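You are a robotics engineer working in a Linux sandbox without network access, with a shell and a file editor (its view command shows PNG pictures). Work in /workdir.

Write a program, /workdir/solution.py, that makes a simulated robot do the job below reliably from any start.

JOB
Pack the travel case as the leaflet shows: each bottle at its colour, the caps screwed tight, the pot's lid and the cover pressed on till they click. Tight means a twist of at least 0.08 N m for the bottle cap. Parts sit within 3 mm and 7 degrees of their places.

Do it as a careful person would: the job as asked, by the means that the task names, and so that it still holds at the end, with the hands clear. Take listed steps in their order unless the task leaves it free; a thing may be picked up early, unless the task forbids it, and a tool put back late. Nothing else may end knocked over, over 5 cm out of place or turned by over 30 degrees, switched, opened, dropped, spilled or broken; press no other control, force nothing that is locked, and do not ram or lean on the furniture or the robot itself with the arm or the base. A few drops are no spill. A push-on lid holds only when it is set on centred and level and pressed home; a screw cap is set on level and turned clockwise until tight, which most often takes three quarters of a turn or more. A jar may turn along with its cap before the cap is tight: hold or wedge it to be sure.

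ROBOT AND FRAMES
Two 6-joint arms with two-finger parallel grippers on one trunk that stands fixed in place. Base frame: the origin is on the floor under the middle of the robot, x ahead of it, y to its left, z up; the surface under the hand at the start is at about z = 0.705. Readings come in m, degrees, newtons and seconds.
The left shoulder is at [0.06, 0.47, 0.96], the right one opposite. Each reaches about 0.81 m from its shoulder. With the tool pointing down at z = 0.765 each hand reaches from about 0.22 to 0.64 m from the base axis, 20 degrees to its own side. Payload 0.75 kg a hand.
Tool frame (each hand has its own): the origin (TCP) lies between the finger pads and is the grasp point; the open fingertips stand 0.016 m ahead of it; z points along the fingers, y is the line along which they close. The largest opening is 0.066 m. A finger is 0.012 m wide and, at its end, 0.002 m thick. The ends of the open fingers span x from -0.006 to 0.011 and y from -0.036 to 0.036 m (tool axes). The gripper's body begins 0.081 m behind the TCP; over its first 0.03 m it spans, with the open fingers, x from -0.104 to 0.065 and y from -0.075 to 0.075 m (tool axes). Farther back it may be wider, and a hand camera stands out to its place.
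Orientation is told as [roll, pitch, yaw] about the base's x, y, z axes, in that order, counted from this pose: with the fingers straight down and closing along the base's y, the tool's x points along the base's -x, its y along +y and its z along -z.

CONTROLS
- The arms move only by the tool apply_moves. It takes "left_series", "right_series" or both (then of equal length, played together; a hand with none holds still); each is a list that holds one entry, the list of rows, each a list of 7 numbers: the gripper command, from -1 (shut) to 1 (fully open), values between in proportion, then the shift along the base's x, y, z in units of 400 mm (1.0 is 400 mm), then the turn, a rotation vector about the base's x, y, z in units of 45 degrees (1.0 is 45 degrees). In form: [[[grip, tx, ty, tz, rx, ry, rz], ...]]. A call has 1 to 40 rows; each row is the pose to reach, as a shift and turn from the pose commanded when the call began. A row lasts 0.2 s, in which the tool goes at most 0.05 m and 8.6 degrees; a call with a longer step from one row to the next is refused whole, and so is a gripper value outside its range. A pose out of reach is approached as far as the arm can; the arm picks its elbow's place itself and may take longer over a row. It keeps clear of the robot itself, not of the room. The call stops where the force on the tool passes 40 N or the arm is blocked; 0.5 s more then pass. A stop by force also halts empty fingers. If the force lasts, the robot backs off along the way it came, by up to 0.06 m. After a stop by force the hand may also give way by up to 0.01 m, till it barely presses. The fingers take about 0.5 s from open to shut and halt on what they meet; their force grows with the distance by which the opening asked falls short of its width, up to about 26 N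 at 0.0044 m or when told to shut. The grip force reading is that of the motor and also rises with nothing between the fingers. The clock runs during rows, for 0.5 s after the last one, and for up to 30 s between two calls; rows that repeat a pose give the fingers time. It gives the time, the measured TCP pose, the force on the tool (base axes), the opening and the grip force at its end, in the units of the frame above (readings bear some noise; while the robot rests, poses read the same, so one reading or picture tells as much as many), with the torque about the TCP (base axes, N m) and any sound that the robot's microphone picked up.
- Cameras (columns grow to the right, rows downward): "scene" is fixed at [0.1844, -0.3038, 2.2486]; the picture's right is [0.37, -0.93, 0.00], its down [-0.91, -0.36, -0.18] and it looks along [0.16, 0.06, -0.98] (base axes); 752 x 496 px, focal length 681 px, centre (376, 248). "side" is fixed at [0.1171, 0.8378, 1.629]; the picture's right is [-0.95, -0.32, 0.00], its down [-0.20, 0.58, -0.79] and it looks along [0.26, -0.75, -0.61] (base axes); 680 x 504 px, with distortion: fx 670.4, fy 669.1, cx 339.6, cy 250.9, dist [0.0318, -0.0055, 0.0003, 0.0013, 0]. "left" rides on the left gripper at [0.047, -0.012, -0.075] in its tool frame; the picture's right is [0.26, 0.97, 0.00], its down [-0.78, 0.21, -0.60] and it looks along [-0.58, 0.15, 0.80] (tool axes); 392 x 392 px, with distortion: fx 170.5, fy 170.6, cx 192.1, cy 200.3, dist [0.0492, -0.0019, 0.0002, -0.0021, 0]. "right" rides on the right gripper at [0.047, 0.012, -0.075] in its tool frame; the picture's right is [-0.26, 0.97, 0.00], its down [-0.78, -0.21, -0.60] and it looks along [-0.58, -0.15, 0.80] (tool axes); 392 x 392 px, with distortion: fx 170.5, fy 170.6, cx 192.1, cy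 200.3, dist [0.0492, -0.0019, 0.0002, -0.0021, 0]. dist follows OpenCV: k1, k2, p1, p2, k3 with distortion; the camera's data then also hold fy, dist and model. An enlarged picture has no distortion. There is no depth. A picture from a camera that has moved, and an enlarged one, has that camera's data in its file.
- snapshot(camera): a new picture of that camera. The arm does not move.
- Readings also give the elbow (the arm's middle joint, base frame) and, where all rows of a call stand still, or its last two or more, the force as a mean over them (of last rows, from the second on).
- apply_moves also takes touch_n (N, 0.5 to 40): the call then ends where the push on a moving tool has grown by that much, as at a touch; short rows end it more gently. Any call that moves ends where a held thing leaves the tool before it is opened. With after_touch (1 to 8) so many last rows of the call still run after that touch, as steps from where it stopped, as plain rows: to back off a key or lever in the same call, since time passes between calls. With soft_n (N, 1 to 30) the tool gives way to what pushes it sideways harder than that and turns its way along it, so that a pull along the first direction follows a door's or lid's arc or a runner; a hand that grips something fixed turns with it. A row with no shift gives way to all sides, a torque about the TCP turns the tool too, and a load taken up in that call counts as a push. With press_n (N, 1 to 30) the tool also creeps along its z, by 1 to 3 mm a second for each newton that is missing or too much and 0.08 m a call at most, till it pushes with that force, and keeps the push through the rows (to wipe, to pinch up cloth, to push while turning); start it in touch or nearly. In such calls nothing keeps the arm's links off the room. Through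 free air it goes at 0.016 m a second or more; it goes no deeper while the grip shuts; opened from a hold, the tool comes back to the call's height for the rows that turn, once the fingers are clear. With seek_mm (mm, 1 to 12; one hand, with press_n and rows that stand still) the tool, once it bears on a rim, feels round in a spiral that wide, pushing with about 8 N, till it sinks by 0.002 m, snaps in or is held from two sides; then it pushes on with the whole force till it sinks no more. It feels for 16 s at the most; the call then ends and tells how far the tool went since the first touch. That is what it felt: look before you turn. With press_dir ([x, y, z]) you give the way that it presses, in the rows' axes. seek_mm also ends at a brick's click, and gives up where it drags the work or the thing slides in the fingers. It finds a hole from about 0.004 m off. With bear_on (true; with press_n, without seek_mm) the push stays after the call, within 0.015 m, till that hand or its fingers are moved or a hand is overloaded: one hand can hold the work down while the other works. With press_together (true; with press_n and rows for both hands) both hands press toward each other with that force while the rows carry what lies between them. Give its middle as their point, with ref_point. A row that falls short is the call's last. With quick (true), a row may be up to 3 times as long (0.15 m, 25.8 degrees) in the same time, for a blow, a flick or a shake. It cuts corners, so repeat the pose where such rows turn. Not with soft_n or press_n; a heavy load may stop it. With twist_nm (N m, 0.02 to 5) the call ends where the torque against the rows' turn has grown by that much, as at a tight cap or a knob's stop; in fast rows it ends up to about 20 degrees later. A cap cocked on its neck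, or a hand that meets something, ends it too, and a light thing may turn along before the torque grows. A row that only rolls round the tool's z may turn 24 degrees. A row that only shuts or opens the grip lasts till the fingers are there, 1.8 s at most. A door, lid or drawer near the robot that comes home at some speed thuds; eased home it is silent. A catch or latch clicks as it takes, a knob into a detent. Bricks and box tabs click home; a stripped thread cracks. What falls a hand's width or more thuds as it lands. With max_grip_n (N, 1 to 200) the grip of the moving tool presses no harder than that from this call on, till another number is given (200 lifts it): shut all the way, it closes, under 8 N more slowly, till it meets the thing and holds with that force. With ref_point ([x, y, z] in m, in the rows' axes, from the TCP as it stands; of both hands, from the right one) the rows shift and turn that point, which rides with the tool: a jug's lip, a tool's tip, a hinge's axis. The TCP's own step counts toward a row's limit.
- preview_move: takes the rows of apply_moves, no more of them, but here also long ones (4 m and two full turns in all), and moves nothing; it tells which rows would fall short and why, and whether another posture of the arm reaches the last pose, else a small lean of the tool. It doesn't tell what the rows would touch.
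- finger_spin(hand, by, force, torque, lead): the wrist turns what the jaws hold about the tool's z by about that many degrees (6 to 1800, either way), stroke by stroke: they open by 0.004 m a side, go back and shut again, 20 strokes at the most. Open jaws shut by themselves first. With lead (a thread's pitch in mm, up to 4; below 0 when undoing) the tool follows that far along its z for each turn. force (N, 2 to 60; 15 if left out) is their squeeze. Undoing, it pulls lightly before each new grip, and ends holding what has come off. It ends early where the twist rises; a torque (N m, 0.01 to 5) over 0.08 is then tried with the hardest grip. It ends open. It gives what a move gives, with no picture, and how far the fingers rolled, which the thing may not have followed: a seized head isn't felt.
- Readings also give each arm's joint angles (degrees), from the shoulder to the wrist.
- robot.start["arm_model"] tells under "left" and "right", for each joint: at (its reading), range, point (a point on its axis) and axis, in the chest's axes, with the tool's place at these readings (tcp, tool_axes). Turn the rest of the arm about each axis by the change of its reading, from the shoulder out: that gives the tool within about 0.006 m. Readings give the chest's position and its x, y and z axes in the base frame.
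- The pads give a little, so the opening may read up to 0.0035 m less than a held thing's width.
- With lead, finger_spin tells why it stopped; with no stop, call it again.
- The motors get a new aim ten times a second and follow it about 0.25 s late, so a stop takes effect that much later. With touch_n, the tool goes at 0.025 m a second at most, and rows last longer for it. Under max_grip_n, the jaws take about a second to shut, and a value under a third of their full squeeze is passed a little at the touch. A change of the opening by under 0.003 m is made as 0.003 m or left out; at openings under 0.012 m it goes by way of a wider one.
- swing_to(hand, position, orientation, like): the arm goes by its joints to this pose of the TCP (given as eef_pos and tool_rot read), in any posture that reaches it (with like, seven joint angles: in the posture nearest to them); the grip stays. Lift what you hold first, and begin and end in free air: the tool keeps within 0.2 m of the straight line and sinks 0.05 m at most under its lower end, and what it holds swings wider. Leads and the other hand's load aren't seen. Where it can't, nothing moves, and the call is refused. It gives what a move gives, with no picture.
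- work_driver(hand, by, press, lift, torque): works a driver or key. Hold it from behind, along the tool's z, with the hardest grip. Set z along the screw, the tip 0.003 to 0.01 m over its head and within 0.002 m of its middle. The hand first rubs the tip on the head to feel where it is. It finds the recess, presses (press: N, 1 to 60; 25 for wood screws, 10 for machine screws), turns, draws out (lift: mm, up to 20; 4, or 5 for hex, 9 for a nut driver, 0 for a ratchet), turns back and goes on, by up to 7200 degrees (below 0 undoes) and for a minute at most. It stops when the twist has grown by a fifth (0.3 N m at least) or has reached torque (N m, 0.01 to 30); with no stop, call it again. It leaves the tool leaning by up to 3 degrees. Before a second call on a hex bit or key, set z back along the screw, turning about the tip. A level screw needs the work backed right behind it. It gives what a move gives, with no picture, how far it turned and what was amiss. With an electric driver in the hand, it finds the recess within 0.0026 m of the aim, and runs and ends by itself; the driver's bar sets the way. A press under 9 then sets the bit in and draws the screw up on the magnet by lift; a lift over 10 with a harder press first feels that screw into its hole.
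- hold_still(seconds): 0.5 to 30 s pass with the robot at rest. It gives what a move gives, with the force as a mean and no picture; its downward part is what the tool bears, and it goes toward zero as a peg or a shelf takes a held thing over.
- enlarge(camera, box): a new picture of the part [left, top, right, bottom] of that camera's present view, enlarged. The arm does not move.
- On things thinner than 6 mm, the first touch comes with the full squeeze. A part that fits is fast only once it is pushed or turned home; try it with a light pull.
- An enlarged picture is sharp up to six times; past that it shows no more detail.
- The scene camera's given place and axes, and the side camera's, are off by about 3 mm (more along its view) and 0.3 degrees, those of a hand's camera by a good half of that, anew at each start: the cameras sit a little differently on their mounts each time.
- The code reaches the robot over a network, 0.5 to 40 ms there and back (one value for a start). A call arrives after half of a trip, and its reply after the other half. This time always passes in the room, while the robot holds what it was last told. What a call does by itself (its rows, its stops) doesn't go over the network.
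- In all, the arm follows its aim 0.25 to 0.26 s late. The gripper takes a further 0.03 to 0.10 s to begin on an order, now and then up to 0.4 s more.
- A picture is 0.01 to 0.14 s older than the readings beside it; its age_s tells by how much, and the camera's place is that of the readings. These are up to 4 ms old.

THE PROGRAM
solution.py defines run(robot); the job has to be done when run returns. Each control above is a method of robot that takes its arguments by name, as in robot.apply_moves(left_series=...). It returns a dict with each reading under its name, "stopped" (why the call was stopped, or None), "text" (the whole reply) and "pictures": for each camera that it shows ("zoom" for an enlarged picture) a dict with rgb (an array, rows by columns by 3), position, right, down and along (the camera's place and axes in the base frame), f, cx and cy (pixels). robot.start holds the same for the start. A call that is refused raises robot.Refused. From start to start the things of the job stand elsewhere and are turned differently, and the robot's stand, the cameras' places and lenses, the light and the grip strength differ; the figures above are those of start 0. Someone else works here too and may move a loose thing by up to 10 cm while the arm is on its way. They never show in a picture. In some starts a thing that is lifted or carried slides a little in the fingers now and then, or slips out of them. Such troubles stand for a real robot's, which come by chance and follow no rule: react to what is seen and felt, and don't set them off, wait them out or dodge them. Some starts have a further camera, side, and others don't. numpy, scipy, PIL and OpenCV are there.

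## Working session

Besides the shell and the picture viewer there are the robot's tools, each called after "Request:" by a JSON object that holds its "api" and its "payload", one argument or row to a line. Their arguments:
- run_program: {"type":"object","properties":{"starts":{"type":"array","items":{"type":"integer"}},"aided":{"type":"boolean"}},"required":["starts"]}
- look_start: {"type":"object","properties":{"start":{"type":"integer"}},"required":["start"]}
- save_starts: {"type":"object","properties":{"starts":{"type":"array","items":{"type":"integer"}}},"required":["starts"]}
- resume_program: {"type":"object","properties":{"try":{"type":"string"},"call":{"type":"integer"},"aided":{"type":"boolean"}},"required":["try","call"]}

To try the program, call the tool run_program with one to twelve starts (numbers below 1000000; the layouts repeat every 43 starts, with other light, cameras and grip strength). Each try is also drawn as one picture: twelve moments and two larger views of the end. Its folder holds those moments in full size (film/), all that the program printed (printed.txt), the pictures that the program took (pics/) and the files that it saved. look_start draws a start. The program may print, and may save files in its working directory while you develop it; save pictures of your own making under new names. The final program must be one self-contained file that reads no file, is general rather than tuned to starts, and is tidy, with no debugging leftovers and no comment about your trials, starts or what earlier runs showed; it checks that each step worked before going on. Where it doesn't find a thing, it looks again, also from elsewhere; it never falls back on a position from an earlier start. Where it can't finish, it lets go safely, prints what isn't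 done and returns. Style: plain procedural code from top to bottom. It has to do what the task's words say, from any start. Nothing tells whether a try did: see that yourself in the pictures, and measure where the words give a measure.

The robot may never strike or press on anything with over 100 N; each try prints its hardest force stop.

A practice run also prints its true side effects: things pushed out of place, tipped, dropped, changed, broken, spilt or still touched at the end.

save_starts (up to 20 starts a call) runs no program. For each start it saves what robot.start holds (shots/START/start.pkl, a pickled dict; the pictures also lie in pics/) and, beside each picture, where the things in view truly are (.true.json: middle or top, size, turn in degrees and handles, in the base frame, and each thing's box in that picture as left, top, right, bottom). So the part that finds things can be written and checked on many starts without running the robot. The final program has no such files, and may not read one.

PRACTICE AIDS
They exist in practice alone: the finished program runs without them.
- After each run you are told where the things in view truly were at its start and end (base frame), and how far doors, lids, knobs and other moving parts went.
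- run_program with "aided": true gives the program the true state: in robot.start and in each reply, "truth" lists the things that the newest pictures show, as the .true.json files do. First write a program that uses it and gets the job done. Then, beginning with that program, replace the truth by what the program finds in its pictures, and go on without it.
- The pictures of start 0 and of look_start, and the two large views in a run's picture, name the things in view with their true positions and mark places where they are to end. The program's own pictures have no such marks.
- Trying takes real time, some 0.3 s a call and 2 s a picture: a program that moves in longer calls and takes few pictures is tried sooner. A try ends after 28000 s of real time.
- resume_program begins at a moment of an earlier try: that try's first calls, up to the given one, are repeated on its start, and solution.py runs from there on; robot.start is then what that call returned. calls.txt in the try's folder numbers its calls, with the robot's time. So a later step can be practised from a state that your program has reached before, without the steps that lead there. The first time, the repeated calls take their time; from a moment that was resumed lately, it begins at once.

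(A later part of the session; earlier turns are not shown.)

```bash
cd /workdir && cat src/h_plan.py src/w_main.py src/x_dev.py
```

```text
# ---------------------------------------------------------------- planning
# A thing goes to its goal in one move, or by way of rests on the board where it changes hands or grip.

def both_ways(*angles):
    return sorted({sign * angle for angle in angles for sign in (1, -1)})


# Point on the thing, turn of the jaws from the thing's y, width there, and the tool's leans from the thing's top.
ANY_LEAN = both_ways(0, 15, 22, 30, 37, 45, 52, 60, 75, 90, 105, 120, 135)
GRIPS = {
    "bottle": [((0, 0, 0.047), 0, 0.032, ANY_LEAN)],
    "cap": [((0, 0, 0.0125), 0, 0.025, [0]), ((0, 0, 0.010), 0, 0.025, [lean for lean in ANY_LEAN if lean])],
    "pot": [((0, 0, 0.022), 0, 0.038, ANY_LEAN)],
    "lid": [((0, 0, 0.0085), 0, 0.038, [lean for lean in ANY_LEAN if abs(lean) <= 90]),
            ((0, 0, 0.0045), 0, 0.038, [lean for lean in ANY_LEAN if abs(lean) > 90])],
    "soap": [((0, 0, 0.043), 0, 0.036, ANY_LEAN), ((0, 0, 0.043), 90, 0.022, ANY_LEAN)],
    "case": [((x, 0, 0.027), 0, 0.0485, both_ways(0, 15, 30, 40)) for x in (0, -0.03, 0.03)],
    # The cover: by the handle's sides, by the handle's ends, or by the rim of an end wall.
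    "cover": [((0, 0, 0.0905), 0, 0.014, both_ways(0, 15, 30, 40)),
              ((0, 0, 0.0912), 90, 0.05, both_ways(30, 37, 45, 52, 60, 65, 70, 75, 80))]
    + [((x, y, 0.007), 90 * side, 0.002, [lean * side - 2.5]) for x in (-0.103, 0.103) for side in (1, -1)
       for y, lean in ((-0.013, 125), (-0.012, 130), (-0.007, 135), (-0.002, 140), (0, 145), (0.005, 150))],
}
LIFT, BACK_OFF, SCREW_REACH, THIN = 0.025, 0.05, 0.565, 0.005
HAND_CORNERS = np.vstack([part.corners for part in PALM])


def grips(kind):
    """The grips on a kind of thing; each has as many tool poses (in the thing's frame) as the thing has like sides."""
    copies = np.array([about(2, angle) for angle in np.radians(np.arange(0, 360, 15 if kind in ROUND else 180))])
    found = []
    for point, yaw, width, leans in GRIPS[kind]:
        for lean in leans:
            R = about(2, np.radians(yaw)) @ about(1, np.radians(lean)) @ DOWN
            p = point - R @ (PINCH + [0 if kind == "cap" else 0.002, 0, 0])
            packs = lean == 0 if kind == "cap" else abs(lean) <= 45 and (yaw == 0 or kind != "cover")
            cost = (lean if lean > 0 else -2 * lean) / 40 if packs else np.inf
            end_on = 3 * (0 < lean < 55)    # a long thing that the camera sees end-on does not show how it leans
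            extra = {"case": 20 * abs(point[0]), "cover": 3 if width < THIN else 3 * ramp(abs(lean), 60, 90),
                     "bottle": end_on, "soap": end_on}.get(kind, 0)
            for R, p in [(R, p)] + [(R * [-1, -1, 1], p + 0.004 * R[:, 0])] * (kind == "case"):
                sides = copies[:1] if kind == "case" else copies
                found.append(Record(p=sides @ p, R=sides @ R, width=width, packing=cost, cost=2 + extra))
    return found


def strain(arm, p, R, lift):
    """How ill it suits the arm to come to these tool poses and to lift them; inf where it can't."""
    q = np.degrees(solve(arm, p, R))
    cost = (3 * ramp(q[..., 2], 55, 28) ** 2 + ramp(q[..., 4], 35, 12) + ramp(abs(q[..., 3]), 60, 170)
            + 2 * ramp(abs(q[..., 5]), 140, 170) + ramp(-R[..., 2, 2], 1, 0.5))
    for shift in (lift * UP, -BACK_OFF * R[..., 2]):
        other = np.degrees(solve(arm, p + shift, R))
        cost += ramp(other[..., 2], 40, 26) + 5 * ramp(abs(other - q).max(-1), 30, 90)
    cost[p[..., 2] + (R[..., 2, :] @ HAND_CORNERS.T).min(-1) < BOARD_Z + 0.006] = np.inf
    spare = np.minimum(q - np.degrees(LOW), np.degrees(HIGH) - q).min(-1)
    return np.where((spare > 2.5) & (cost < 9), cost + 3 * ramp(spare, 7, 2.5), np.inf)


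def jaw_room(arm, p, R, lift, opening, others):
    """The room round the hand at a grip, backed off from it and lifted."""
    poses = [joints(arm, p + shift, R) for shift in (0, -BACK_OFF * R[:, 2], -BACK_OFF / 2 * R[:, 2], lift * UP)]
    if any(q is None for q in poses):
        return -1
    return min(hand_room(arm, q, opening, others) for q in poses)


def free_rests(thing, turns, gap, room):
    """The poses in which the thing can lie on the board with this much room round it."""
    board, others = world.things["board"], [t for t in others_than(thing) if t.kind != "board"]
    places, rests = placed(board, grid([0.26, 0.16], gap)), []
    for R in turns:
        first = grounded(moved(thing, board.p - R @ middle(moved(thing, np.zeros(3), LEVEL)), R))
        corners = corners_of(first)
        edges = np.linspace(corners[:, None], corners[None], int(np.ptp(corners, axis=0).max() / 0.012) + 2)
        edges = np.unique((edges.reshape(-1, 3) / 0.008).round(), axis=0) * 0.008
        shifts = places - board.p
        shifts = shifts[over_board(corners + shifts[:, None], 0.004).all(1)]
        for other in others:
            near = distance(other, middle(first) + shifts) < norm(np.ptp(corners, axis=0)) / 2 + room
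            near[near] = distance(other, edges + shifts[near][:, None]).min(1) < room
            shifts = shifts[~near]
        rests += [moved(first, first.p + shift, R) for shift in shifts]
    return rests


def relays(thing):
    turns = [LEVEL]
    if thing.kind not in ROUND or thing.R[2, 2] < -0.5:
        rests = RESTS[thing.kind] if thing.kind not in ROUND else [ON_FACE]
        turns += [about(2, yaw) @ rest for rest in rests for yaw in np.radians(np.arange(0, 360, 20))]
    return free_rests(thing, turns, 0.03 if len(turns) == 1 or thing.kind == "cover" else 0.06, 0.02)


def swung(thing, grip, angle):
    """The thing turned flat about the point where this grip pinches it."""
    return shifted(thing, np.r_[0, 0, 0, angle * UP], placed(thing, grip[0] + grip[1] @ PINCH))


def plan(thing, goals, costs, packing, swing=0.0):
    """The first move of the best way to one of the goals, or None.

    With a swing, the jaws come aslant to a thin wall and turn the thing by that angle as they shut.
    """
    poses = [thing, *goals, *(relays(thing) if packing else [])]
    ends, others = 1 + np.arange(len(goals)), others_than(thing)
    ways = [(arm, grip) for arm in world.arms.values() for grip in grips(thing.kind)]
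    lifts = np.full(len(poses), LIFT)
    if packing:
        lifts[ends] = HOVER[thing.kind] - SEAT[thing.kind]
    places, axes = np.array([pose.p for pose in poses])[:, None], np.array([pose.R for pose in poses])[:, None]
    table = np.zeros((len(poses), len(ways), len(ways[0][1].p)))
    for k, (arm, grip) in enumerate(ways):
        p, R = places + (axes @ grip.p[..., None])[..., 0], axes @ grip.R
        p[0], R[0] = p[0] + (R[0] - about(2, swing) @ R[0]) @ PINCH, about(2, swing) @ R[0]
        table[:, k] = strain(arm, p, R, lifts[:, None, None]) + grip.cost
        for failed in world.failed:
            if failed.hand == arm.name:
                table[:, k] += 1.5 * ((norm(p - failed.p) < 0.03) & ((R * failed.R).sum((2, 3)) > 2.7))
        if swing and grip.width > THIN:
            table[0, k] = np.inf
        if packing:
            table[ends, k] += grip.packing
        if packing and thing.kind == "cap":
            roll = np.nan_to_num(np.degrees(solve(arm, p[ends], R[ends]))[..., 5])
            table[ends, k] += np.where(roll < -45, ramp(roll, -150, -45), np.inf)
    table[ends] += np.reshape(costs, (-1, 1, 1))
    checked, best = np.zeros(table.shape, bool), table.min(2)

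    def check(i, k, copy):
        arm, grip = ways[k]
        pose = poses[i] if i else swung(thing, (grip.p[copy], grip.R[copy]), swing)
        p, R = placed(pose, grip.p[copy]), pose.R @ grip.R[copy]
        room = jaw_room(arm, p, R, lifts[i], grip.width + 0.008, others + contents(pose))
        if swing and not i:
            room = min(room, clearance(placed(pose, SKINS[pose.kind]), others, floor=False))
        table[i, k, copy] += 3 * ramp(room, 0.012, 0.001) if room > 0.001 else np.inf
        checked[i, k, copy], best[i, k] = True, table[i, k].min()

    for turns in range(1, 3000):
        if turns % 150 == 0:
            table[~checked] += 0.5    # a long search settles for what it has checked
            best[:] = table.min(2)
        reached, steps = np.r_[0, np.full(len(poses) - 1, np.inf)], []
        for _ in range(4 if packing else 1):
            holding = reached[:, None] + best
            holding[ends] = np.inf
            resting = holding.min(0) + best
            resting[0] = np.inf
            reached = resting.min(1)
            steps.append((reached, resting.argmin(1), holding.argmin(0)))
        totals = np.array([step[0][ends] for step in steps])
        if packing and thing.kind == "cap" and askew(thing):
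            totals[0] = np.inf
        if not np.isfinite(totals.min()):
            return None
        count, i = np.unravel_index(totals.argmin(), totals.shape)
        i, route = ends[i], []
        for _, way, source in steps[count::-1]:
            route, i = [(source[way[i]], way[i]), (i, way[i])] + route, source[way[i]]
        route = [(i, k, table[i, k].argmin()) for i, k in route]
        unchecked = [entry for entry in route if not checked[entry]]
        if not unchecked:
            (_, k, take), (i, _, put) = route[:2]
            arm, grip = ways[k]
            log('PLAN', thing.kind, '%.1f' % totals.min(), [(ways[k][0].name[0], int(k) % (len(ways) // 2), *(middle(poses[i])[:2] * 100).round().astype(int).tolist()) for i, k, _ in route[1::2]], checked.sum(), swing)  #D
            start, end = (Record(hand=arm.name, p=placed(pose, grip.p[copy]), R=pose.R @ grip.R[copy])
                          for pose, copy in ((thing, take), (poses[i], put)))
            return Record(arm=arm, width=grip.width, take=(grip.p[take], grip.R[take]), swing=swing, goal=poses[i],
                          start=start, end=end, put=end.R, last=packing and i in ends)
        for entry in unchecked:
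            check(*entry)
    return None


def neck_reach(case):
    """How far the worst placed bottle's neck is from the nearer shoulder."""
    necks = placed(case, np.outer([PLACES[colour] for colour in ("pink", "yellow", "green")], [1, 0, 0]))
    return np.min([norm((necks - arm.shoulder)[:, :2]) for arm in world.arms.values()], axis=0).max()


def plan_shift(thing, cost_of):
    """The move of a thing to the free place on the board that costs least."""
    turns = [about(2, np.radians(yaw)) @ thing.R for yaw in both_ways(0, 12, 24, 45, 70, 90)]
    if thing.kind in ROUND and thing.R[2, 2] > 0.7:
        turns = [LEVEL]
    goals = free_rests(thing, turns, 0.008, 0.016)
    costs = np.array([cost_of(goal) + 3 * norm(turn_between(thing.R, goal.R)) for goal in goals])
    order = [i for i in costs.argsort()[:400] if np.isfinite(costs[i])]
    return plan(thing, [goals[i] for i in order], costs[order], False) if order else None


def plan_case():
    """The least move of the case that brings the bottles' necks under an upright hand."""
    def cost_of(goal):
        reach = neck_reach(goal)
        return 60 * norm(goal.p - case.p) + 1.5 * ramp(reach, SCREW_REACH - 0.025, SCREW_REACH) if reach < SCREW_REACH else np.inf

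    case = world.things["case"]
    return plan_shift(case, cost_of)


def plan_clearing(name):
    """Finds a thing that keeps the hand from this one, and a move that gets it out of the way."""
    thing, goal, everything = world.things[name], seat(name), world.things
    loose = [other for other in KIT if other != name and other in everything and not everything[other].packed]
    for other in sorted(loose, key=lambda other: distance(everything[other], middle(thing)))[:3]:
        world.things = {key: t for key, t in everything.items() if key != other and not (other == "case" and t.packed)}
        move = plan(thing, [goal], [0], True)
        world.things = everything
        if not move:
            continue
        q = joints(move.arm, placed(thing, move.take[0]), thing.R @ move.take[1])
        hand = hand_points(move.arm, q, FULL_OPEN)
        shadow = hand[hand[:, 2] < BOARD_Z + 0.15][::4] * [1, 1, 0] + (BOARD_Z + 0.005) * UP

        def cost_of(rest):
            room = distance(rest, shadow).min()
            if room < 0.02 or other == "case" and name != "cover" and neck_reach(rest) > SCREW_REACH:
                return np.inf
            return 20 * norm(rest.p - everything[other].p) + 5 * ramp(room, 0.07, 0.02)

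        move = plan_shift(everything[other], cost_of)
        if move:
            return other, move
    return name, None


# ---------------------------------------------------------------- the job

def wake(robot):
    world.robot, world.things = robot, {"deck": new_thing("deck", None, [0, 0, 0.835], LEVEL)}
    world.arms = {name: Record(name=name, side=side, shoulder=np.array([0.06, 0.47 * side, 0.96]),
                               signs=np.array([-side, 1, 1, -side, 1, -side]), error=np.zeros(9),
                               spread=ERROR_SPREAD, opening=FULL_OPEN, held=None)
                  for name, side in (("left", 1), ("right", -1))}
    take_reading(robot.start)
    world.scene_shift = np.zeros(3)    # correction of the scene camera's place
    world.refuted, world.failed = [], []    # poses of things that were not there, and of tools that brought no headway
    world.handled, world.fastened = set(), set()    # names of things once gripped, and of caps and lids made fast
    world.doubts, world.idle = [], 0    # what could not be made sure of, and the moves since the last headway
    world.cameras = {name: view_from(picture) for name, picture in robot.start["pictures"].items()}
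    for arm in world.arms.values():
        (p, R), view = tool(arm), world.cameras[arm.name]
        arm.mount = (view.p - p) @ R, R.T @ view.R
        lose_track(arm)


def to_do(names):
    return [name for name in names if name not in world.things or not world.things[name].packed]


def choose_move(names):
    """The next move towards packing one of these things: the name of what to move, and how."""
    if "case" not in world.things:
        raise Trouble("the case was not found")
    if to_do(STEPS[1]) and neck_reach(world.things["case"]) > SCREW_REACH + 0.008:
        move = plan_case()
        if move:
            return "case", move
    names = [name for name in names if name in world.things]
    for name in names:
        move = plan(world.things[name], [seat(name)], [0], True)
        if move:
            return name, move
    for name in names:
        other, move = plan_clearing(name)
        if move:
            return other, move
    for swing in np.radians([15, -15, 30, -30]) if "cover" in names else ():
        move = plan(world.things["cover"], [seat("cover")], [0], True, swing)
        if move:
            return "cover", move
    for name in names:
        world.refuted.append(world.things.pop(name))
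    raise Trouble("no way was found to the next thing")


def free_hands(name):
    """Leaves both hands empty: a held thing goes back to its place or, failing that, straight down."""
    for arm in world.arms.values():
        try:
            put_back(name, arm)
        except (Trouble, world.robot.Refused) as trouble:
            log('  put back:', trouble)  #D
            if arm.held:
                p, R = tool(arm, arm.goal)
                lower(arm, p + (TABLE_Z - 0.01 - corners_of(held_pose(arm))[:, 2].min()) * UP, R, 0.006, 0)
                world.things.pop(name, None)
                let_go(arm)


def work():
    """Makes moves in the leaflet's order till all is packed, or till too many in a row bring no headway."""
    setbacks, fewest = dict.fromkeys([*KIT, None], 0), len(KIT)
    while to_do(sum(STEPS, [])) and world.idle < 14:
        name = None
        try:
            survey()
            save_state('round')  #D
            name, move = choose_move(sorted(next(filter(None, map(to_do, STEPS))), key=setbacks.get))
            log('MOVE', name, move.arm.name, move.last, move.width, 't%.0f' % world.reading['time_s'])  #D
            world.failed.append(move.start)
            take(name, move)
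            world.failed[-1] = move.end
            (pack if move.last else set_down)(name, move)
        except (Trouble, world.robot.Refused) as trouble:
            print("Setback:", trouble)
            log('TROUBLE', trouble)  #D
            setbacks[name] += 1
            free_hands(name)
        world.idle += 1
        if len(to_do(KIT)) < fewest:
            world.idle, world.failed, fewest = 0, [], len(to_do(KIT))


def run(robot):
    wake(robot)
    try:
        for arm in world.arms.values():
            park(arm)
        map_table()
        search_scene(list(KIT))
        for arm in world.arms.values():
            calibrate(arm)
            log(arm.name, np.degrees(arm.error[:6]), arm.error[6:] * 1000, arm.mount[0] * 1e3)  #D
            park(arm)
        work()
        for arm in world.arms.values():
            park(arm)
    except (Trouble, robot.Refused) as trouble:
        print("Stopped:", trouble)
    left = to_do(sum(STEPS, []))
    print("Not done: " + ", ".join(left) if left else "The case is packed.")
    for doubt in world.doubts:
        print("Unsure:", doubt)

import pickle
np.set_printoptions(precision=1,suppress=True,linewidth=190)
LOG=open('log.txt','w')
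def log(*a): print(*a,file=LOG,flush=True)
def dump(name,view,things,others=()):
    dump.n=getattr(dump,'n',0)+1; name=name.replace(' ','_')
    pickle.dump((Record(**{**vars(view),'image':view.image.astype(np.uint8)}),things,others),open('v%03d_%s.pkl'%(dump.n,name),'wb'))
    import json; json.dump(getattr(dump,'truth',None),open('t%03d.json'%dump.n,'w'),default=lambda o:np.array(o).tolist())
    k=2 if view.image.shape[1]<400 else 1
    im=cv2.resize((255*(view.image/255)**0.6).astype(np.uint8),None,fx=k,fy=k,interpolation=cv2.INTER_CUBIC)
    for t in things:
        for corners,col in outlines(t,view.f/norm(t.p-view.p)>3200):
            P,N=contour(view,corners); ok=in_sight(view,P,[b for b in [*things,*others,*view.fingers] if b is not t and b.kind not in('board','case')])
            if t.kind in ('bottle','pot'): ok&=~hides(t,view.p,2*P-view.p,-0.0003)
            if ok.any():
                for u,o in zip(project(view,P[ok]),find_edges(view,P[ok],N[ok],col,3)): cv2.circle(im,tuple(((u+.5)*k-.5).round().astype(int)),k,(0,255,0) if abs(o)<1.2 else (255,0,0),-1)
    cv2.putText(im,'%d %s'%(dump.n,name),(5,30),0,1.1,(255,255,0),2); cv2.imwrite('d%03d_%s.jpg'%(dump.n,name),im[...,::-1]); LOG.write('   [%d]\n'%dump.n)
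def state(arm,tag):
    r=world.reading; p,R=tool(arm); h=arm.name
    print(arm.side,*arm.command,*arm.q,*r[h+'_wrist_force'],*r[h+'_moment'],file=open('k.txt','a'))
    extra={k:str(v)[:90] for k,v in r.items() if k in('heard','stopped') and v}
    log(' %-9s'%tag,'t%.0f'%r['time_s'],'z%.1f'%((p[2]-BOARD_Z)*1000),miss(arm)[:3]*1000,np.degrees(miss(arm)[3:]),'Fz%.0f'%r[h+'_wrist_force'][2],'Mz%.2f'%r[h+'_moment'][2],'w%.1f'%(arm.width*1000),extra or '')
class Counted:
    cap=2700
    def __init__(s,robot,n=0): s.r,s.n,s.start,s.Refused=robot,n,robot.start,robot.Refused
    def __getattr__(s,k):
        f=getattr(s.r,k)
        def g(**kw):
            s.n+=1; r=f(**kw)
            if r.get('time_s',0)>s.cap: raise RuntimeError('dev time cap')
            if r.get('truth') and k in('enlarge','snapshot'): dump.truth=r['truth']
            return r
        return g
def save_state(tag=''):
    pickle.dump({k:v for k,v in vars(world).items() if k!='robot'},open('state_%d.pkl'%world.robot.n,'wb')); log('STATE',tag,world.robot.n)
def restore(robot,path):
    n=int(path.split('_')[-1][:-4]); vars(world).update(pickle.load(open('/workdir/runs/'+path,'rb'))); world.robot=Counted(robot,n); take_reading(robot.start)
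    for t in world.things.values(): t.pieces=SHAPES[t.kind]
main=run
def run(robot):
    import traceback
    try: run2(robot)
    except Exception: log(traceback.format_exc()[-900:]); print('CRASH',traceback.format_exc()[-300:])
def run2(robot): main(Counted(robot))
def go_on():
    try:
        work()
        for arm in world.arms.values(): park(arm)
    except Trouble as t: print('Stopped',t)
    print(to_do(sum(STEPS,[])))
```

```bash
cd /workdir && cat src/i_handle.py
```

```text
# ---------------------------------------------------------------- handling

TIGHT = 0.10    # N m: the twist to be felt at a tight cap


def blockers(arm, thing):
    return others_than(thing, arm.held) + ([held_pose(arm)] if arm.held else [])


def look_at(arm, name, doubt):
    """Fits a mapped thing to what the hand's camera shows. Gives it and the share of its outline that fits."""
    thing = world.things[name]
    view = close_up(arm.name, corners_of(thing, 0.006 + 1.5 * doubt))
    if view is None:
        return thing, 0
    found, share = fit_resting(view, thing, doubt, blockers(arm, thing))
    log('look', name, (middle(found) - middle(thing)) * 1e3, np.degrees(turn_between(thing.R, found.R)), '%.2f' % share); dump(name, view, [found], blockers(arm, thing))  #D
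    return found, share


def confirm(arm, name):
    """Makes sure with the hand's camera that a thing lies as it is mapped, and refines that."""
    mapped = world.things[name]
    found, share = look_at(arm, name, 0.007 if name == "cover" else 0.005)
    if share < (0.6 if name in ("case", "cover") else 0.75):
        view = close_up(arm.name, corners_of(mapped, 0.06))
        other = view and search(arm.name, view, mapped, blockers(arm, mapped), (mark(mapped), 0.035))
        if other and other.share > share + 0.05:
            found, share = other, other.share
        log('searched', name, other and (other.share, (middle(other) - middle(mapped)) * 1e3))  #D
    if share < 0.45:
        if share > 0.25 and refutations(mapped):
            return    # it shows poorly from here, but has been found anew at this very place
        world.refuted.append(world.things.pop(name))
        raise Trouble(f"the {name} is not where it was")
    enter(name, found)
    turned = norm(found.R[:, 2] - mapped.R[:, 2] if found.kind in ROUND else turn_between(mapped.R, found.R))
    if norm(middle(found) - middle(mapped)) > 0.012 or turned > 0.2:
        raise Trouble(f"the {name} lies otherwise than planned")


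def check_grip(arm):
    if abs(arm.width - arm.gripped) > 0.003:
        raise Trouble(f"the {arm.held.kind} is not in the fingers as it should be")


def check_hold(arm):
    """Sees with the hand's camera how the thing sits in the fingers: it may have slid."""
    check_grip(arm)
    thing, (p, R) = held_pose(arm), tool(arm)
    view, pinch = close_up(arm.name, corners_of(thing, 0.008)), p + R @ PINCH
    others = [world.things["case"]] if thing.kind != "case" and "case" in world.things else []
    seen, share = refit(view, thing, spread_of([0.001, 0.0002, 0.001], [2, 1.5, 1], R), 0.003, others, pinch)
    log('held', thing.kind, (seen.p + seen.R @ thing.R.T @ (pinch - thing.p) - pinch) @ R * 1e3, np.degrees(turn_between(thing.R, seen.R) @ R), '%.2f' % share)  #D
    if share < 0.75:
        loose, down = spread_of([0.004, 0.0002, 0.004], [2, 8, 1], R), R[2, 1] * R[:, 1] - UP
        trials = [shifted(thing, np.r_[slide * down, pitch * R[:, 1]], pinch)
                  for slide in (-0.005, 0, 0.005, 0.011) for pitch in (0, -0.2, 0.2)]
        other, better = max((refit(view, trial, loose, 0.004, others, pinch) for trial in trials), key=lambda fit: fit[1])
        if better > max(share + 0.15, 0.7):
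            seen, share = other, better
            log('SLID', (seen.p + seen.R @ thing.R.T @ (pinch - thing.p) - pinch) @ R * 1e3, np.degrees(turn_between(thing.R, seen.R) @ R), '%.2f' % share)  #D
    dump('held', view, [seen], others)  #D
    if share > 0.5:
        arm.hold = (seen.p - p) @ R, R.T @ seen.R


def shut_on(arm, thing, move):
    """Shuts the fingers on a thing: they set it straight and in the middle between them."""
    (p, R), planned = tool(arm), move.take[1].T
    pitch = np.arctan2(*(R.T @ thing.R[:, 2])[::2]) - np.arctan2(*planned[::2, 2])
    arm.hold = (thing.p - p) @ R * [1, 0, 1] - planned @ move.take[0] * [0, 1, 0], about(1, pitch) @ planned
    set_opening(arm, 0)
    state(arm, 'shut')  #D
    arm.held, arm.gripped = thing, move.width - 0.0015
    check_grip(arm)


def way_out(arm):
    """How far the held thing has to rise to come clear of the case."""
    thing, case = held_pose(arm), world.things.get("case")
    if thing.kind == "case" or not case or distance(case, thing.p * [1, 1, 0] + BOARD_Z * UP) > 0.005:
        return 0
    return max(0, BOARD_Z + HOVER[thing.kind] - thing.p[2])


def take(name, move):
    """Grips a thing as planned and lifts it."""
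    arm = move.arm

    def grip_pose():
        thing = swung(world.things[name], move.take, move.swing)
        return placed(thing, move.take[0]), thing.R @ move.take[1]

    p, R = grip_pose()
    openings = [min(move.width + extra, FULL_OPEN) for extra in (0.018, 0.013, 0.008)]
    others = others_than(world.things[name])
    set_opening(arm, next((w for w in openings if jaw_room(arm, p, R, LIFT, w, others) > 0.003), openings[-1]))
    travel(arm, joints(arm, p - BACK_OFF * R[:, 2], R))
    confirm(arm, name)
    p, R = grip_pose()
    glide(arm, p - 0.022 * R[:, 2], R)
    settle(arm, 0.001, 0.002, tries=3)
    glide(arm, p, R, 0.008)
    if norm(miss(arm)[:3]) > 0.007:
        raise Trouble(f"the fingers met something on their way to the {name}")
    settle(arm, tries=6)
    state(arm, 'at')  #D
    enter(name, swung(world.things[name], move.take, move.swing))
    shut_on(arm, world.things[name], move)
    world.handled.add(name)
    world.refuted = [wrong for wrong in world.refuted if wrong.kind != arm.held.kind]
    rise(arm, max(LIFT, way_out(arm)))
    state(arm, 'lifted')  #D
    check_hold(arm)


def aim(arm, goal, R, height=0.0):
    """The tool pose, turned about as R, that holds the thing at this height over its goal."""
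    axes = R @ arm.hold[1]
    if goal.kind in ROUND:
        R = turn(np.cross(axes[:, 2], goal.R[:, 2])) @ R
    else:
        side = np.sign(axes[:, 0] @ goal.R[:, 0])
        R = goal.R * [side, side, 1] @ arm.hold[1].T
    return goal.p + height * UP - R @ arm.hold[0], R


def carry(arm, p, R):
    travel(arm, joints(arm, p, R))
    check_hold(arm)


def lower(arm, p, R, step, tries=2):
    """Lowers the tool to a pose in steps, keeping it in line, till it bears on something. Gives the height left."""
    height = tool(arm, arm.goal)[0][2] - p[2]
    for height in np.linspace(height, 0, max(int(height / step), 0) + 2)[1:]:
        glide(arm, p + height * UP, R, 0.004)
        state(arm, 'low%.0f' % (height * 1e3))  #D
        if miss(arm)[2] < -0.0045:
            break
        settle(arm, height=0.01, tries=tries)
    return tool(arm)[0][2] - p[2]


def ease(arm):
    """Takes the load off a tool that bears on something."""
    p, R = tool(arm, arm.goal)
    arm.push = np.zeros(6)
    glide(arm, np.r_[p[:2], tool(arm)[0][2]], R, 0.004)


def let_go(arm, watched=None):
    """Opens the fingers and draws them off gently. If a watched thing clings to them, they return and open wider."""
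    ease(arm)
    arm.held, width = None, arm.width
    for extra in (0.009, 0.012, 0.015):
        set_opening(arm, width + extra)
        state(arm, 'open')  #D
        draw_back(arm, 0.02, 4)
        if not watched or look_at(arm, watched, 0.005)[1] > 0.5:
            break
        draw_back(arm, -0.02)
    draw_back(arm, BACK_OFF - 0.02)


def set_down(name, move):
    """Sets the held thing down on the board."""
    arm = move.arm
    carry(arm, *aim(arm, move.goal, move.put, LIFT))
    glide(arm, *aim(arm, move.goal, move.put, 0.01))
    settle(arm, 0.002, 0.002, tries=3)
    left = lower(arm, *aim(arm, move.goal, move.put, -0.008), 0.005, 0)
    check_grip(arm)
    if left > 0.02:
        raise Trouble(f"something is under the {name}")
    enter(name, grounded(moved(move.goal, held_pose(arm).p, move.goal.R)))
    let_go(arm)


def sight_cost(arm, p, R):
    """How ill this tool pose suits a look along the whole case, past the fingers and the held thing."""
    q = joints(arm, p, R)
    if q is None:
        return np.inf
    view = moved(world.cameras[arm.name], p + R @ arm.mount[0], R @ arm.mount[1])
    middle_line = placed(world.things["case"], np.linspace([-0.1, 0, CASE_TOP], [0.1, 0, CASE_TOP], 20))
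    seen = in_sight(view, middle_line, [held_pose(arm, q), *fingers(p, R, arm.width)], 0.005)
    return strain(arm, p[None], R[None], 0)[0] + 9 * (room_at(arm, q) < 0.02) - 8 * seen.mean()


def stands_beside(arm, p, R):
    """The best place on either side of the case to look at it from, with the cover in the hand."""
    stands = []
    for aside in (0.095, -0.145):
        places = [p + aside * arm.side * R[:, 1] + back * np.cross(UP, R[:, 1]) for back in np.linspace(-0.08, 0.08, 5)]
        stands.append(min((sight_cost(arm, place, R) + 12 * norm(place - p), *place) for place in places))
    log('stands', [(((np.array(s[1:]) - p) @ R * 100).round().tolist(), round(float(s[0]), 1)) for s in stands])  #D
    return [np.array(place) for cost, *place in stands if cost < 3 or cost == min(stands)[0]]


def sight_seat(name, move):
    """Carries the thing to where the hand's camera sees past it, and finds its place exactly."""
    arm, kind, sightings = move.arm, KIT[name][0], []
    p, R = aim(arm, seat(name), move.put, HOVER[kind] - SEAT[kind])
    for stand in stands_beside(arm, p, R) if kind == "cover" else [p]:
        carry(arm, stand, R)
        case, share = look_at(arm, "case", 0.005)
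        sightings += [case] * int(share > 0.45)
    if not sightings:
        raise Trouble("the case is not where it was")
    first, last = sightings[0], sightings[-1]
    enter("case", moved(first, (first.p + last.p) / 2, turn(turn_between(first.R, last.R) / 2) @ first.R))
    goal = seat(name)
    if name in HOSTS:
        host, share = look_at(arm, HOSTS[name], 0.002)
        if share > 0.5:
            goal.p[:2] = host.p[:2]
    return goal


def offers(goal, aside):
    """The poses in which a thing is offered to its place if it may be missing that by so much."""
    poses = [goal] if aside < 0.002 else []
    if aside and goal.kind == "cover":
        poses += [moved(goal, goal.p, about(2, side * aside / 0.1) @ goal.R) for side in (1, -1)]
    shifts = ring(aside, 0, round(aside / 0.00035)) if aside else []
    return poses + [moved(goal, placed(goal, shift), goal.R) for shift in shifts]


def insert(name, move):
    """Lowers the held thing into its place, offering it anew a little aside as long as it bears on the rim."""
    arm, kind = move.arm, KIT[name][0]
    mouth, hover = MOUTH[kind] - SEAT[kind], HOVER[kind] - SEAT[kind]
    landing = THREAD if kind == "cap" else 0
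    for aside in (0, 0.0013, 0.0026):
        goal = sight_seat(name, move)
        glide(arm, *aim(arm, goal, move.put, hover))
        for offer in offers(goal, aside):
            glide(arm, *aim(arm, offer, move.put, mouth + 0.005))
            settle(arm, 0.0005, tilt=0.006 if kind == "cover" else 0.012)
            state(arm, 'offer')  #D
            lower(arm, *aim(arm, offer, move.put, max(mouth - 0.008, landing)), 0.003)
            if miss(arm)[2] > -0.0045:
                lower(arm, *aim(arm, offer, move.put, landing - 0.006), 0.006, 1)
            check_hold(arm)
            height = held_pose(arm).p[2] - goal.p[2]
            log('HEIGHT', name, (offer.p - goal.p) @ goal.R * 1e3, np.degrees(turn_between(goal.R, offer.R))[2].round(1), '%.1f' % (height * 1e3), (held_pose(arm).p - goal.p)[:2] @ goal.R[:2, :2] * 1e3)  #D
            if height < min((mouth + landing) / 2, landing + 0.007):
                return goal
        glide(arm, *aim(arm, goal, move.put, hover))
    raise Trouble(f"the {name} does not go into its place")


def press_home(arm):
    """Presses the held lid or cover harder and harder till it clicks."""
    for force in range(4, 33, 4):
        if "snap" not in world.heard:
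            set_push(arm, -force * UP, 0.4)
            state(arm, 'push%d' % force)  #D
    if "snap" not in world.heard:
        raise Trouble(f"the {arm.held.kind} did not click")


def roll_to(arm, degrees, **options):
    """Turns the last joint alone. False if the robot stopped it."""
    return follow(arm, [np.r_[arm.goal[:5], np.radians(degrees)]], **options)


def regrip(move):
    """Opens the fingers round the cap, turns them back and takes it anew, upright and in the middle."""
    arm = move.arm
    ease(arm)
    cap = held_pose(arm)
    arm.held = None
    set_opening(arm, 0.031)
    roll_to(arm, -150)
    R = tool(arm, arm.goal)[1]
    glide(arm, cap.p + move.take[0][2] * UP, turn(np.cross(R[:, 2], -UP)) @ R, 0.004)
    settle(arm, height=0.001, tries=6)
    state(arm, 'back')  #D
    shut_on(arm, moved(cap, cap.p, LEVEL), move)
    check_hold(arm)


def screw(name, move, goal):
    """Runs the cap down under a light push, then tightens it under one that keeps the bottle from turning."""
    arm, force = move.arm, 5
    for stroke in range(8):
        if stroke or abs(arm.hold[0][0]) > 0.002 or abs(arm.hold[1][0, 2]) > 0.05:
            regrip(move)
        ease(arm)
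        rise(arm, -0.002, 0.004)
        set_push(arm, -force * UP, 0.6)
        state(arm, 'push')  #D
        tight = not roll_to(arm, 145, twist_nm=TIGHT)
        state(arm, 't%d/%.2f' % (np.degrees(arm.q[5]), np.degrees(arm.goal[5] - arm.q[5])))  #D
        check_hold(arm)
        down = held_pose(arm).p[2] - goal.p[2] < 0.0025
        log('STROKE', stroke, force, 'h%.1f' % ((held_pose(arm).p[2] - goal.p[2]) * 1e3), tight)  #D
        if down and tight and force >= 16:
            return
        if down and force == 19:
            world.doubts.append(f"the {name} is screwed down, but its twist was not felt")
            return
        if stroke and (down or stroke > 2) or down and tight:
            force = min(max(force + 3, 13), 19)
    raise Trouble(f"the {name} does not screw down")


def check_packed(arm, name):
    """Looks whether the thing has stayed in its place. If not, it comes off the map with what it is fastened to."""
    for way in (0, 0.03):
        if way:
            draw_back(arm, way)
        case, share = look_at(arm, "case", 0.005)
        if share > 0.45:
            enter("case", case)
        found, share = look_at(arm, name, 0.004)
        if share > (0.8 if name == "soap" else 0.45) and norm(found.p - world.things[name].p) < 0.0045:
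            return
    if name == "cover":
        world.doubts.append("the cover clicked, but was not seen well afterwards")
        return
    world.things.pop(name)
    world.things.pop(HOSTS.get(name), None)
    raise Trouble(f"the {name} has not stayed in its place")


def pack(name, move):
    """Puts the held thing into its place and makes it fast."""
    arm, kind = move.arm, KIT[name][0]
    world.heard = ""
    goal = insert(name, move)
    save_state('inserted ' + name)  #D
    if kind == "cap":
        screw(name, move, goal)
    elif kind in ("lid", "cover"):
        press_home(arm)
    world.fastened |= {name} & set(HOSTS)
    enter(name, moved(packed(name), np.r_[held_pose(arm).p[:2], goal.p[2]], goal.R))
    let_go(arm, name if kind == "cap" else None)
    for other in [name] + [other for other in world.fastened if HOSTS[other] == name]:
        enter(other, packed(other))
    check_packed(arm, name)


def put_back(name, arm):
    """After a setback: sets a thing that is still held down where it came from, and frees the hand."""
    if arm.held and arm.width > arm.gripped / 2:
        thing, arm.gripped = arm.held, arm.width
        ease(arm)
        rise(arm, way_out(arm))
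        set_down(name, Record(arm=arm, goal=thing, put=thing.R @ arm.hold[1].T))
    elif arm.held:
        world.refuted.append(world.things.pop(name))
        let_go(arm)
    elif tool(arm)[0][2] < BOARD_Z + 0.11:
        ease(arm)
        draw_back(arm)
```

```bash
cd /workdir && cat lg.sh; ./lg.sh 035_start36 'MOVE|TROUBLE|HEIGHT|SLID|HALT|PLAN' | cut -c1-200 | head -90
```

```text
#!/bin/bash
# lg.sh RUN_startS [pattern]: compact log
P=${2:-"held|look|SLID|search|HEIGHT|MOVE|STROKE|TROUBLE|SURVEY|survey|put back|^left|^right"}
python3 - "$1" "$P" <<'F'
import sys,re
L=open('/workdir/runs/%s/log.txt'%sys.argv[1]).read().split('\n')
for i,l in enumerate(L):
    if re.search(sys.argv[2],l):
        n=next((m.strip() for m in L[i+1:i+3] if re.fullmatch(r'\s+\[\d+\]',m)),'') if re.match('held|look|SLID|SURVEY',l) else ''
        print(re.sub(r' +',' ',l).replace('[ ','[').replace(' ]',']').replace('np.float64','')[:130],n)
F
PLAN case 10.1 [('r', 36, 48, -16)] 26 0.0 
MOVE case right False 0.0485 t112 
PLAN bottle 9.2 [('l', 7, 45, -8)] 2 0.0 
MOVE pink bottle left True 0.032 t154 
HEIGHT pink bottle [0. 0. 0.] 0.0 8.2 [2.1 1.1] 
HEIGHT pink bottle [0. 0. 0.] 0.0 8.4 [1.8 0.8] 
HEIGHT pink bottle [1.3 0. 0.] 0.0 31.8 [3.3 1.2] 
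HEIGHT pink bottle [-0. 1.3 0.] 0.0 8.1 [1.4 2.3] 
HEIGHT pink bottle [-1.3 -0. -0.] 0.0 8.2 [-0.4 0.] 
HEIGHT pink bottle [0. -1.3 -0.] 0.0 31.5 [2.4 -1.6] 
HEIGHT pink bottle [2.6 -0. -0.] 0.0 31.3 [3.1 0.5] 
HEIGHT pink bottle [1.6 2. -0.] 0.0 8.3 [4.4 3.] 
HEIGHT pink bottle [-0.6 2.5 -0.] 0.0 31.8 [2.4 2.9] 
HEIGHT pink bottle [-2.3 1.1 -0.] 0.0 8.2 [-0.8 1.6] 
HEIGHT pink bottle [-2.3 -1.1 0.] 0.0 8.3 [-0.9 -1.2] 
HEIGHT pink bottle [-0.6 -2.5 -0.] 0.0 8.5 [1.3 -1.4] 
HEIGHT pink bottle [1.6 -2. 0.] 0.0 8.3 [2.7 -1.6] 
TROUBLE the pink bottle does not go into its place 
PLAN bottle 8.0 [('r', 7, 46, -12)] 2 0.0 
MOVE yellow bottle right True 0.032 t382 
SLID [-2. 0. 1.9] [-0. 3.1 0.1] 0.74 [33]
HEIGHT yellow bottle [0. 0. 0.] 0.0 22.1 [-0.2 0.8] 
HEIGHT yellow bottle [0. 0. 0.] 0.0 0.7 [2.3 1.5] 
PLAN bottle 6.9 [('r', 8, 48, -15)] 6 0.0 
MOVE green bottle right True 0.032 t458 
HEIGHT green bottle [0. 0. 0.] 0.0 -0.7 [-0.5 0.6] 
PLAN bottle 9.8 [('l', 7, 44, -8)] 3 0.0 
MOVE pink bottle left True 0.032 t518 
HEIGHT pink bottle [0. 0. 0.] 0.0 -0.6 [0.6 -0.1] 
PLAN cap 7.6 [('r', 0, 45, -8)] 27 0.0 
MOVE pink cap right True 0.025 t571 
HEIGHT pink cap [0. 0. 0.] 0.0 5.2 [0.5 -0.1] 
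PLAN cap 5.5 [('r', 0, 46, -12)] 26 0.0 
MOVE yellow cap right True 0.025 t776 
HEIGHT yellow cap [0. 0. 0.] 0.0 5.4 [-0.6 0.3] 
SLID [0.2 0.1 -6.5] [0.6 -4. -0.] 1.00 [87]
PLAN cap 10.3 [('l', 0, 39, 0), ('r', 0, 47, -16)] 283 0.0 
MOVE green cap left False 0.025 t969 
PLAN cap 5.8 [('r', 0, 47, -16)] 27 0.0 
MOVE green cap right True 0.025 t1010 
HEIGHT green cap [0. 0. 0.] 0.0 5.3 [-0.3 0.7] 
PLAN pot 5.9 [('r', 12, 49, -20)] 206 0.0 
MOVE pot right True 0.038 t1162 
HEIGHT pot [0. 0. 0.] 0.0 -0.8 [0.6 -0.1] 
PLAN lid 7.6 [('r', 9, 49, -20)] 288 0.0 
MOVE lid right True 0.038 t1206 
SLID [-4.7 -0.3 3.9] [2.2 9.4 0.1] 0.79 [128]
HEIGHT lid [0. 0. 0.] 0.0 -3.5 [3.6 1.4] 
PLAN soap 4.0 [('r', 12, 51, -24)] 2 0.0 
MOVE soap right True 0.036 t1258 
HEIGHT soap [0. 0. 0.] 0.0 -0.9 [-0.3 1.1] 
PLAN cover 20.4 [('r', 37, 48, -27), ('r', 13, 53, -33), ('r', 3, 47, -16)] 15 0.0 
PLAN case 8.0 [('r', 6, 48, -28)] 2 0.0 
MOVE case right False 0.0485 t1317 
PLAN cover 20.4 [('r', 37, 54, 3), ('l', 13, 42, -6), ('r', 3, 48, -28)] 18 0.0 
MOVE cover right False 0.002 t1367 
SLID [-7.7 -0.1 10.3] [0.7 -0.3 0.5] 0.97 [145]
HALT 40 [43.8 34.9 57.4 -1.2 60.1 -34.6] [44.6 46.4 63.9 -24. 43.1 -132.7] ['stopped in row 6 (right hand): the held thing left th 
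TROUBLE the right arm was stopped on its way 
PLAN cover 20.4 [('r', 37, 54, 6), ('l', 13, 42, -6), ('r', 3, 48, -28)] 10 0.0 
MOVE cover right False 0.002 t1411 
SLID [-6.2 -0.2 11.8] [1. -1. 0.7] 1.00 [148]
PLAN cover 9.2 [('l', 13, 42, -6), ('r', 3, 48, -28)] 8 0.0 
MOVE cover left False 0.05 t1477 
PLAN cover 4.0 [('r', 3, 48, -28)] 2 0.0 
MOVE cover right True 0.014 t1525 
HEIGHT cover [0. 0. 0.] 0.0 0.5 [0.2 0.5] 
```

```bash
cd /workdir && ./lg.sh 035_start38 'MOVE|TROUBLE|HEIGHT|SLID|HALT|PLAN|SURVEY \[.+\]' | cut -c1-200 | head -90
```

```text
SURVEY ['yellow cap', 'green cap'] [1]
PLAN case 9.0 [('l', 8, 41, 6)] 2 0.0 
MOVE case left False 0.0485 t163 
SURVEY ['green cap'] [5]
PLAN bottle 4.0 [('l', 12, 47, 10)] 2 0.0 
MOVE pink bottle left True 0.032 t204 
HEIGHT pink bottle [0. 0. 0.] 0.0 -0.3 [0.4 1.2] 
SURVEY ['green cap'] [13]
PLAN bottle 4.4 [('l', 12, 44, 8)] 2 0.0 
MOVE yellow bottle left True 0.032 t280 
HEIGHT yellow bottle [0. 0. 0.] 0.0 -0.2 [0.1 1.2] 
SURVEY ['green cap'] [21]
PLAN bottle 7.4 [('l', 7, 41, 6)] 4 0.0 
MOVE green bottle left True 0.032 t350 
HEIGHT green bottle [0. 0. 0.] 0.0 -0.7 [0.3 -1.1] 
SURVEY ['green cap'] [29]
PLAN cap 5.4 [('l', 0, 47, 10)] 27 0.0 
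MOVE pink cap left True 0.025 t432 
HEIGHT pink cap [0. 0. 0.] 0.0 6.6 [-0.2 1.9] 
SURVEY ['green cap'] [48]
PLAN cap 10.6 [('l', 14, 40, 19), ('l', 0, 44, 8)] 475 0.0 
MOVE yellow cap left False 0.025 t644 
SURVEY ['green cap'] [52]
PLAN cap 5.4 [('l', 0, 44, 8)] 23 0.0 
MOVE yellow cap left True 0.025 t697 
HEIGHT yellow cap [0. 0. 0.] 0.0 6.4 [-0.2 0.7] 
SURVEY ['green cap'] [69]
TROUBLE no way was found to the next thing 
SURVEY ['green cap'] [70]
PLAN cap 10.7 [('l', 13, 49, 22), ('l', 0, 41, 6)] 492 0.0 
MOVE green cap left False 0.025 t896 
PLAN cap 5.4 [('l', 0, 41, 6)] 24 0.0 
MOVE green cap left True 0.025 t934 
HEIGHT green cap [0. 0. 0.] 0.0 6.2 [-0.2 1.7] 
PLAN pot 6.6 [('r', 13, 38, 3)] 85 0.0 
MOVE pot right True 0.038 t1089 
HEIGHT pot [0. 0. 0.] 0.0 0.2 [-0.4 -0.1] 
PLAN lid 8.1 [('r', 10, 38, 3)] 216 0.0 
MOVE lid right True 0.038 t1158 
HEIGHT lid [0. 0. 0.] 0.0 1.0 [-1.4 -0.9] 
PLAN soap 4.0 [('r', 12, 34, 1)] 2 0.0 
MOVE soap right True 0.036 t1222 
HEIGHT soap [0. 0. 0.] 0.0 -0.7 [-0.5 -0.7] 
TROUBLE the soap has not stayed in its place 
SURVEY ['soap'] [118]
PLAN soap 5.4 [('l', 12, 34, 1)] 22 0.0 
MOVE soap left True 0.036 t1288 
HEIGHT soap [0. 0. 0.] 0.0 -0.9 [0.6 0.6] 
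PLAN cover 23.2 [('r', 40, 44, -20), ('r', 11, 53, -11), ('r', 5, 41, 6)] 226 0.2617993877991494 
MOVE cover right False 0.002 t1343 
SLID [2.1 0. 2.9] [0.6 2.2 -0.1] 1.00 [128]
PLAN cover 11.3 [('r', 11, 53, -11), ('r', 5, 41, 6)] 16 0.0 
MOVE cover right False 0.05 t1412 
PLAN cover 6.0 [('r', 5, 41, 6)] 2 0.0 
MOVE cover right True 0.014 t1465 
HEIGHT cover [0. 0. 0.] 0.0 0.1 [-0.6 -1.3] 
```

```bash
cd /workdir && ./lg.sh 035_start36 '.' | sed -n '/MOVE pink bottle left True 0.032 t154/,/TROUBLE/p' | grep -v '^ *\[[0-9]*\] *$' | cut -c1-150 | head -60
```

```text
MOVE pink bottle left True 0.032 t154 
look pink bottle [0.7 1.7 0.3] [0. -0. -0.] 0.74 [6]
 guess bottle 0.38 0.66 [666.1 91.2 750.1] 1.0 
 guess bottle 0.30 0.18 [677.6 88.1 721.] -0.0 
searched pink bottle ((0.6584269662921348), array([1.7, 3.4, 0.3])) 
 at t165 z57.4 [0.3 0.2 -1.1] [-0. 0. -0.] Fz5 Mz-0.01 w50.0  
 shut t167 z57.8 [-0.4 0.2 -1.5] [-0.1 -0.2 0.] Fz4 Mz-0.03 w30.4  
 lifted t168 z75.4 [1. -1.6 5.9] [-0.5 -0.4 -0.] Fz-6 Mz0.03 w30.4  
held bottle [-0.1 0.1 -1.] [-1.5 1. 0.4] 0.75 [7]
held bottle [0.5 -0. 0.3] [1.6 0.2 -0.4] 0.23 [8]
look case [2.9 3.3 -0.1] [0. -0. 0.4] 0.78 [9]
 offer t178 z90.5 [-0.3 -0.2 0.7] [-0.1 -0.2 -0.4] Fz1 Mz-0.16 w30.2  
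 low10 t179 z88.5 [0.1 0.1 0.1] [-0.1 -0.1 -0.2] Fz4 Mz0.08 w30.2  
 low8 t180 z86.2 [0. -0.3 -0.2] [-0.3 -0.1 -0.2] Fz4 Mz0.16 w30.2  
 low5 t180 z84.5 [0.2 0.2 -1.1] [-0.1 -0. -0.3] Fz3 Mz0.18 w30.2  
 low3 t181 z82.1 [0.2 -0. -1.3] [-0.2 0. -0.2] Fz2 Mz0.17 w30.2  
 low0 t182 z79.6 [0.2 0.3 -1.4] [-0.1 0. -0.1] Fz3 Mz0.17 w30.2  
 low17 t183 z73.8 [0.6 0.2 -1.] [-0.2 -0. -0.1] Fz4 Mz0.16 w30.2  
 low11 t185 z70.6 [-0.2 0.6 -3.4] [-0.1 0. 0.2] Fz8 Mz0.14 w30.2  
 low6 t186 z70.4 [-1.4 1.6 -8.6] [-0.2 0.6 0.4] Fz10 Mz0.20 w30.2  
held bottle [-0.1 0. 0.1] [0.4 0.1 -0.1] 0.01 [10]
HEIGHT pink bottle [0. 0. 0.] 0.0 8.2 [2.1 1.1] 
held bottle [0.8 -0. -0.1] [1.2 1.2 -0.4] 0.24 [11]
look case [-0.8 -0.6 -0.2] [0. 0. 0.3] 0.76 [12]
 offer t199 z90.7 [0.1 0.3 0.3] [-0. 0.1 -0.2] Fz3 Mz0.02 w30.2  
 low10 t200 z92.7 [-0.8 1.8 -4.3] [0.3 0.3 -0.2] Fz4 Mz0.00 w30.2  
 low8 t202 z85.3 [1.6 -0.7 0.5] [-0.3 -0.2 -0.1] Fz3 Mz0.17 w30.2  
 low5 t205 z85.6 [-0.7 -0.1 -2.3] [0.1 0.1 -0.3] Fz3 Mz0.09 w30.2  
 low3 t207 z82.3 [-0.8 0.1 -1.7] [0.1 0.2 -0.1] Fz3 Mz0.15 w30.2  
 low0 t208 z80.1 [0.1 0.3 -2.1] [-0.1 -0. 0.2] Fz4 Mz0.18 w30.2  
 low17 t210 z74.7 [0.3 0.3 -2.2] [-0.1 -0.1 0.2] Fz3 Mz0.14 w30.2  
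 low11 t210 z70.6 [0. 0.1 -3.6] [-0. -0.1 0.2] Fz6 Mz0.21 w30.2  
 low6 t211 z70.4 [-1.1 1.2 -8.8] [0.1 0.4 0.4] Fz12 Mz0.03 w30.2  
held bottle [0.1 -0. -0.] [0.1 0.5 -0.] 0.01 [13]
HEIGHT pink bottle [0. 0. 0.] 0.0 8.4 [1.8 0.8] 
 offer t215 z91.1 [0.2 -0.1 -0.1] [-0.1 -0.2 -0.1] Fz-5 Mz0.04 w30.2  
 low10 t216 z93.7 [-1.6 1. -5.3] [0.3 0.3 -0.3] Fz4 Mz0.09 w30.2  
held bottle [0.8 -0. -0.3] [1.1 1.6 -0.3] 0.24 [14]
HEIGHT pink bottle [1.3 0. 0.] 0.0 31.8 [3.3 1.2] 
 offer t220 z90.7 [-0.1 -0.2 0.3] [-0.1 0.1 -0.2] Fz-5 Mz0.19 w30.2  
 low10 t221 z90.6 [-0.2 -0.3 -2.2] [-0. 0. -0.2] Fz2 Mz0.11 w30.2  
 low8 t221 z88.0 [-0.2 -0.5 -2.2] [-0. 0. -0.3] Fz3 Mz0.16 w30.2  
 low5 t222 z85.7 [-0.1 -0.3 -2.5] [0. 0. -0.2] Fz4 Mz0.19 w30.2  
 low3 t223 z83.1 [0.1 -0.4 -2.5] [-0. 0.1 -0.2] Fz4 Mz0.16 w30.2  
 low0 t224 z80.9 [-0.2 -0.4 -2.9] [0. 0.1 -0.2] Fz4 Mz0.17 w30.2  
 low17 t224 z76.1 [0.1 -0.5 -3.5] [0. 0.1 -0.2] Fz4 Mz0.13 w30.2  
 low11 t226 z70.4 [-0. -0.6 -3.4] [-0. 0.2 -0.1] Fz4 Mz0.14 w30.2  
 low6 t227 z70.1 [-1.1 0.8 -8.6] [0.1 0.5 -0.] Fz10 Mz0.10 w30.2  
held bottle [-0.1 0.1 -0.5] [-0.6 0.2 0.2] 0.04 [15]
HEIGHT pink bottle [-0. 1.3 0.] 0.0 8.1 [1.4 2.3] 
 offer t234 z91.7 [0. 0.1 -0.7] [-0.1 -0.1 0.2] Fz-5 Mz0.09 w30.2  
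 low10 t234 z92.4 [-0.6 0.8 -4.] [0.3 0.1 0.2] Fz5 Mz0.15 w30.2  
 low8 t237 z88.2 [-0.8 0.2 -2.4] [-0.1 0.1 -0.] Fz3 Mz0.16 w30.2  
 low5 t239 z84.9 [-0.2 0.5 -1.7] [-0. 0. 0.1] Fz3 Mz0.13 w30.2  
 low3 t240 z83.5 [0. 0.8 -2.9] [0. -0. 0.1] Fz3 Mz0.18 w30.2  
 low0 t242 z80.3 [0.6 0. -2.3] [-0.1 -0.2 -0.] Fz3 Mz0.00 w30.2  
 low17 t245 z75.3 [0. 0. -2.8] [0.2 0.1 -0.3] Fz3 Mz0.16 w30.2  
 low11 t246 z70.4 [0.3 -0. -3.4] [-0.1 0.2 -0.1] Fz7 Mz0.17 w30.2  
 low6 t246 z70.2 [0.3 0.9 -8.7] [-0.1 0.7 0.1] Fz12 Mz0.24 w30.2  
held bottle [0. 0.1 -0.7] [-1. 0.3 0.4] 0.05 [16]
```

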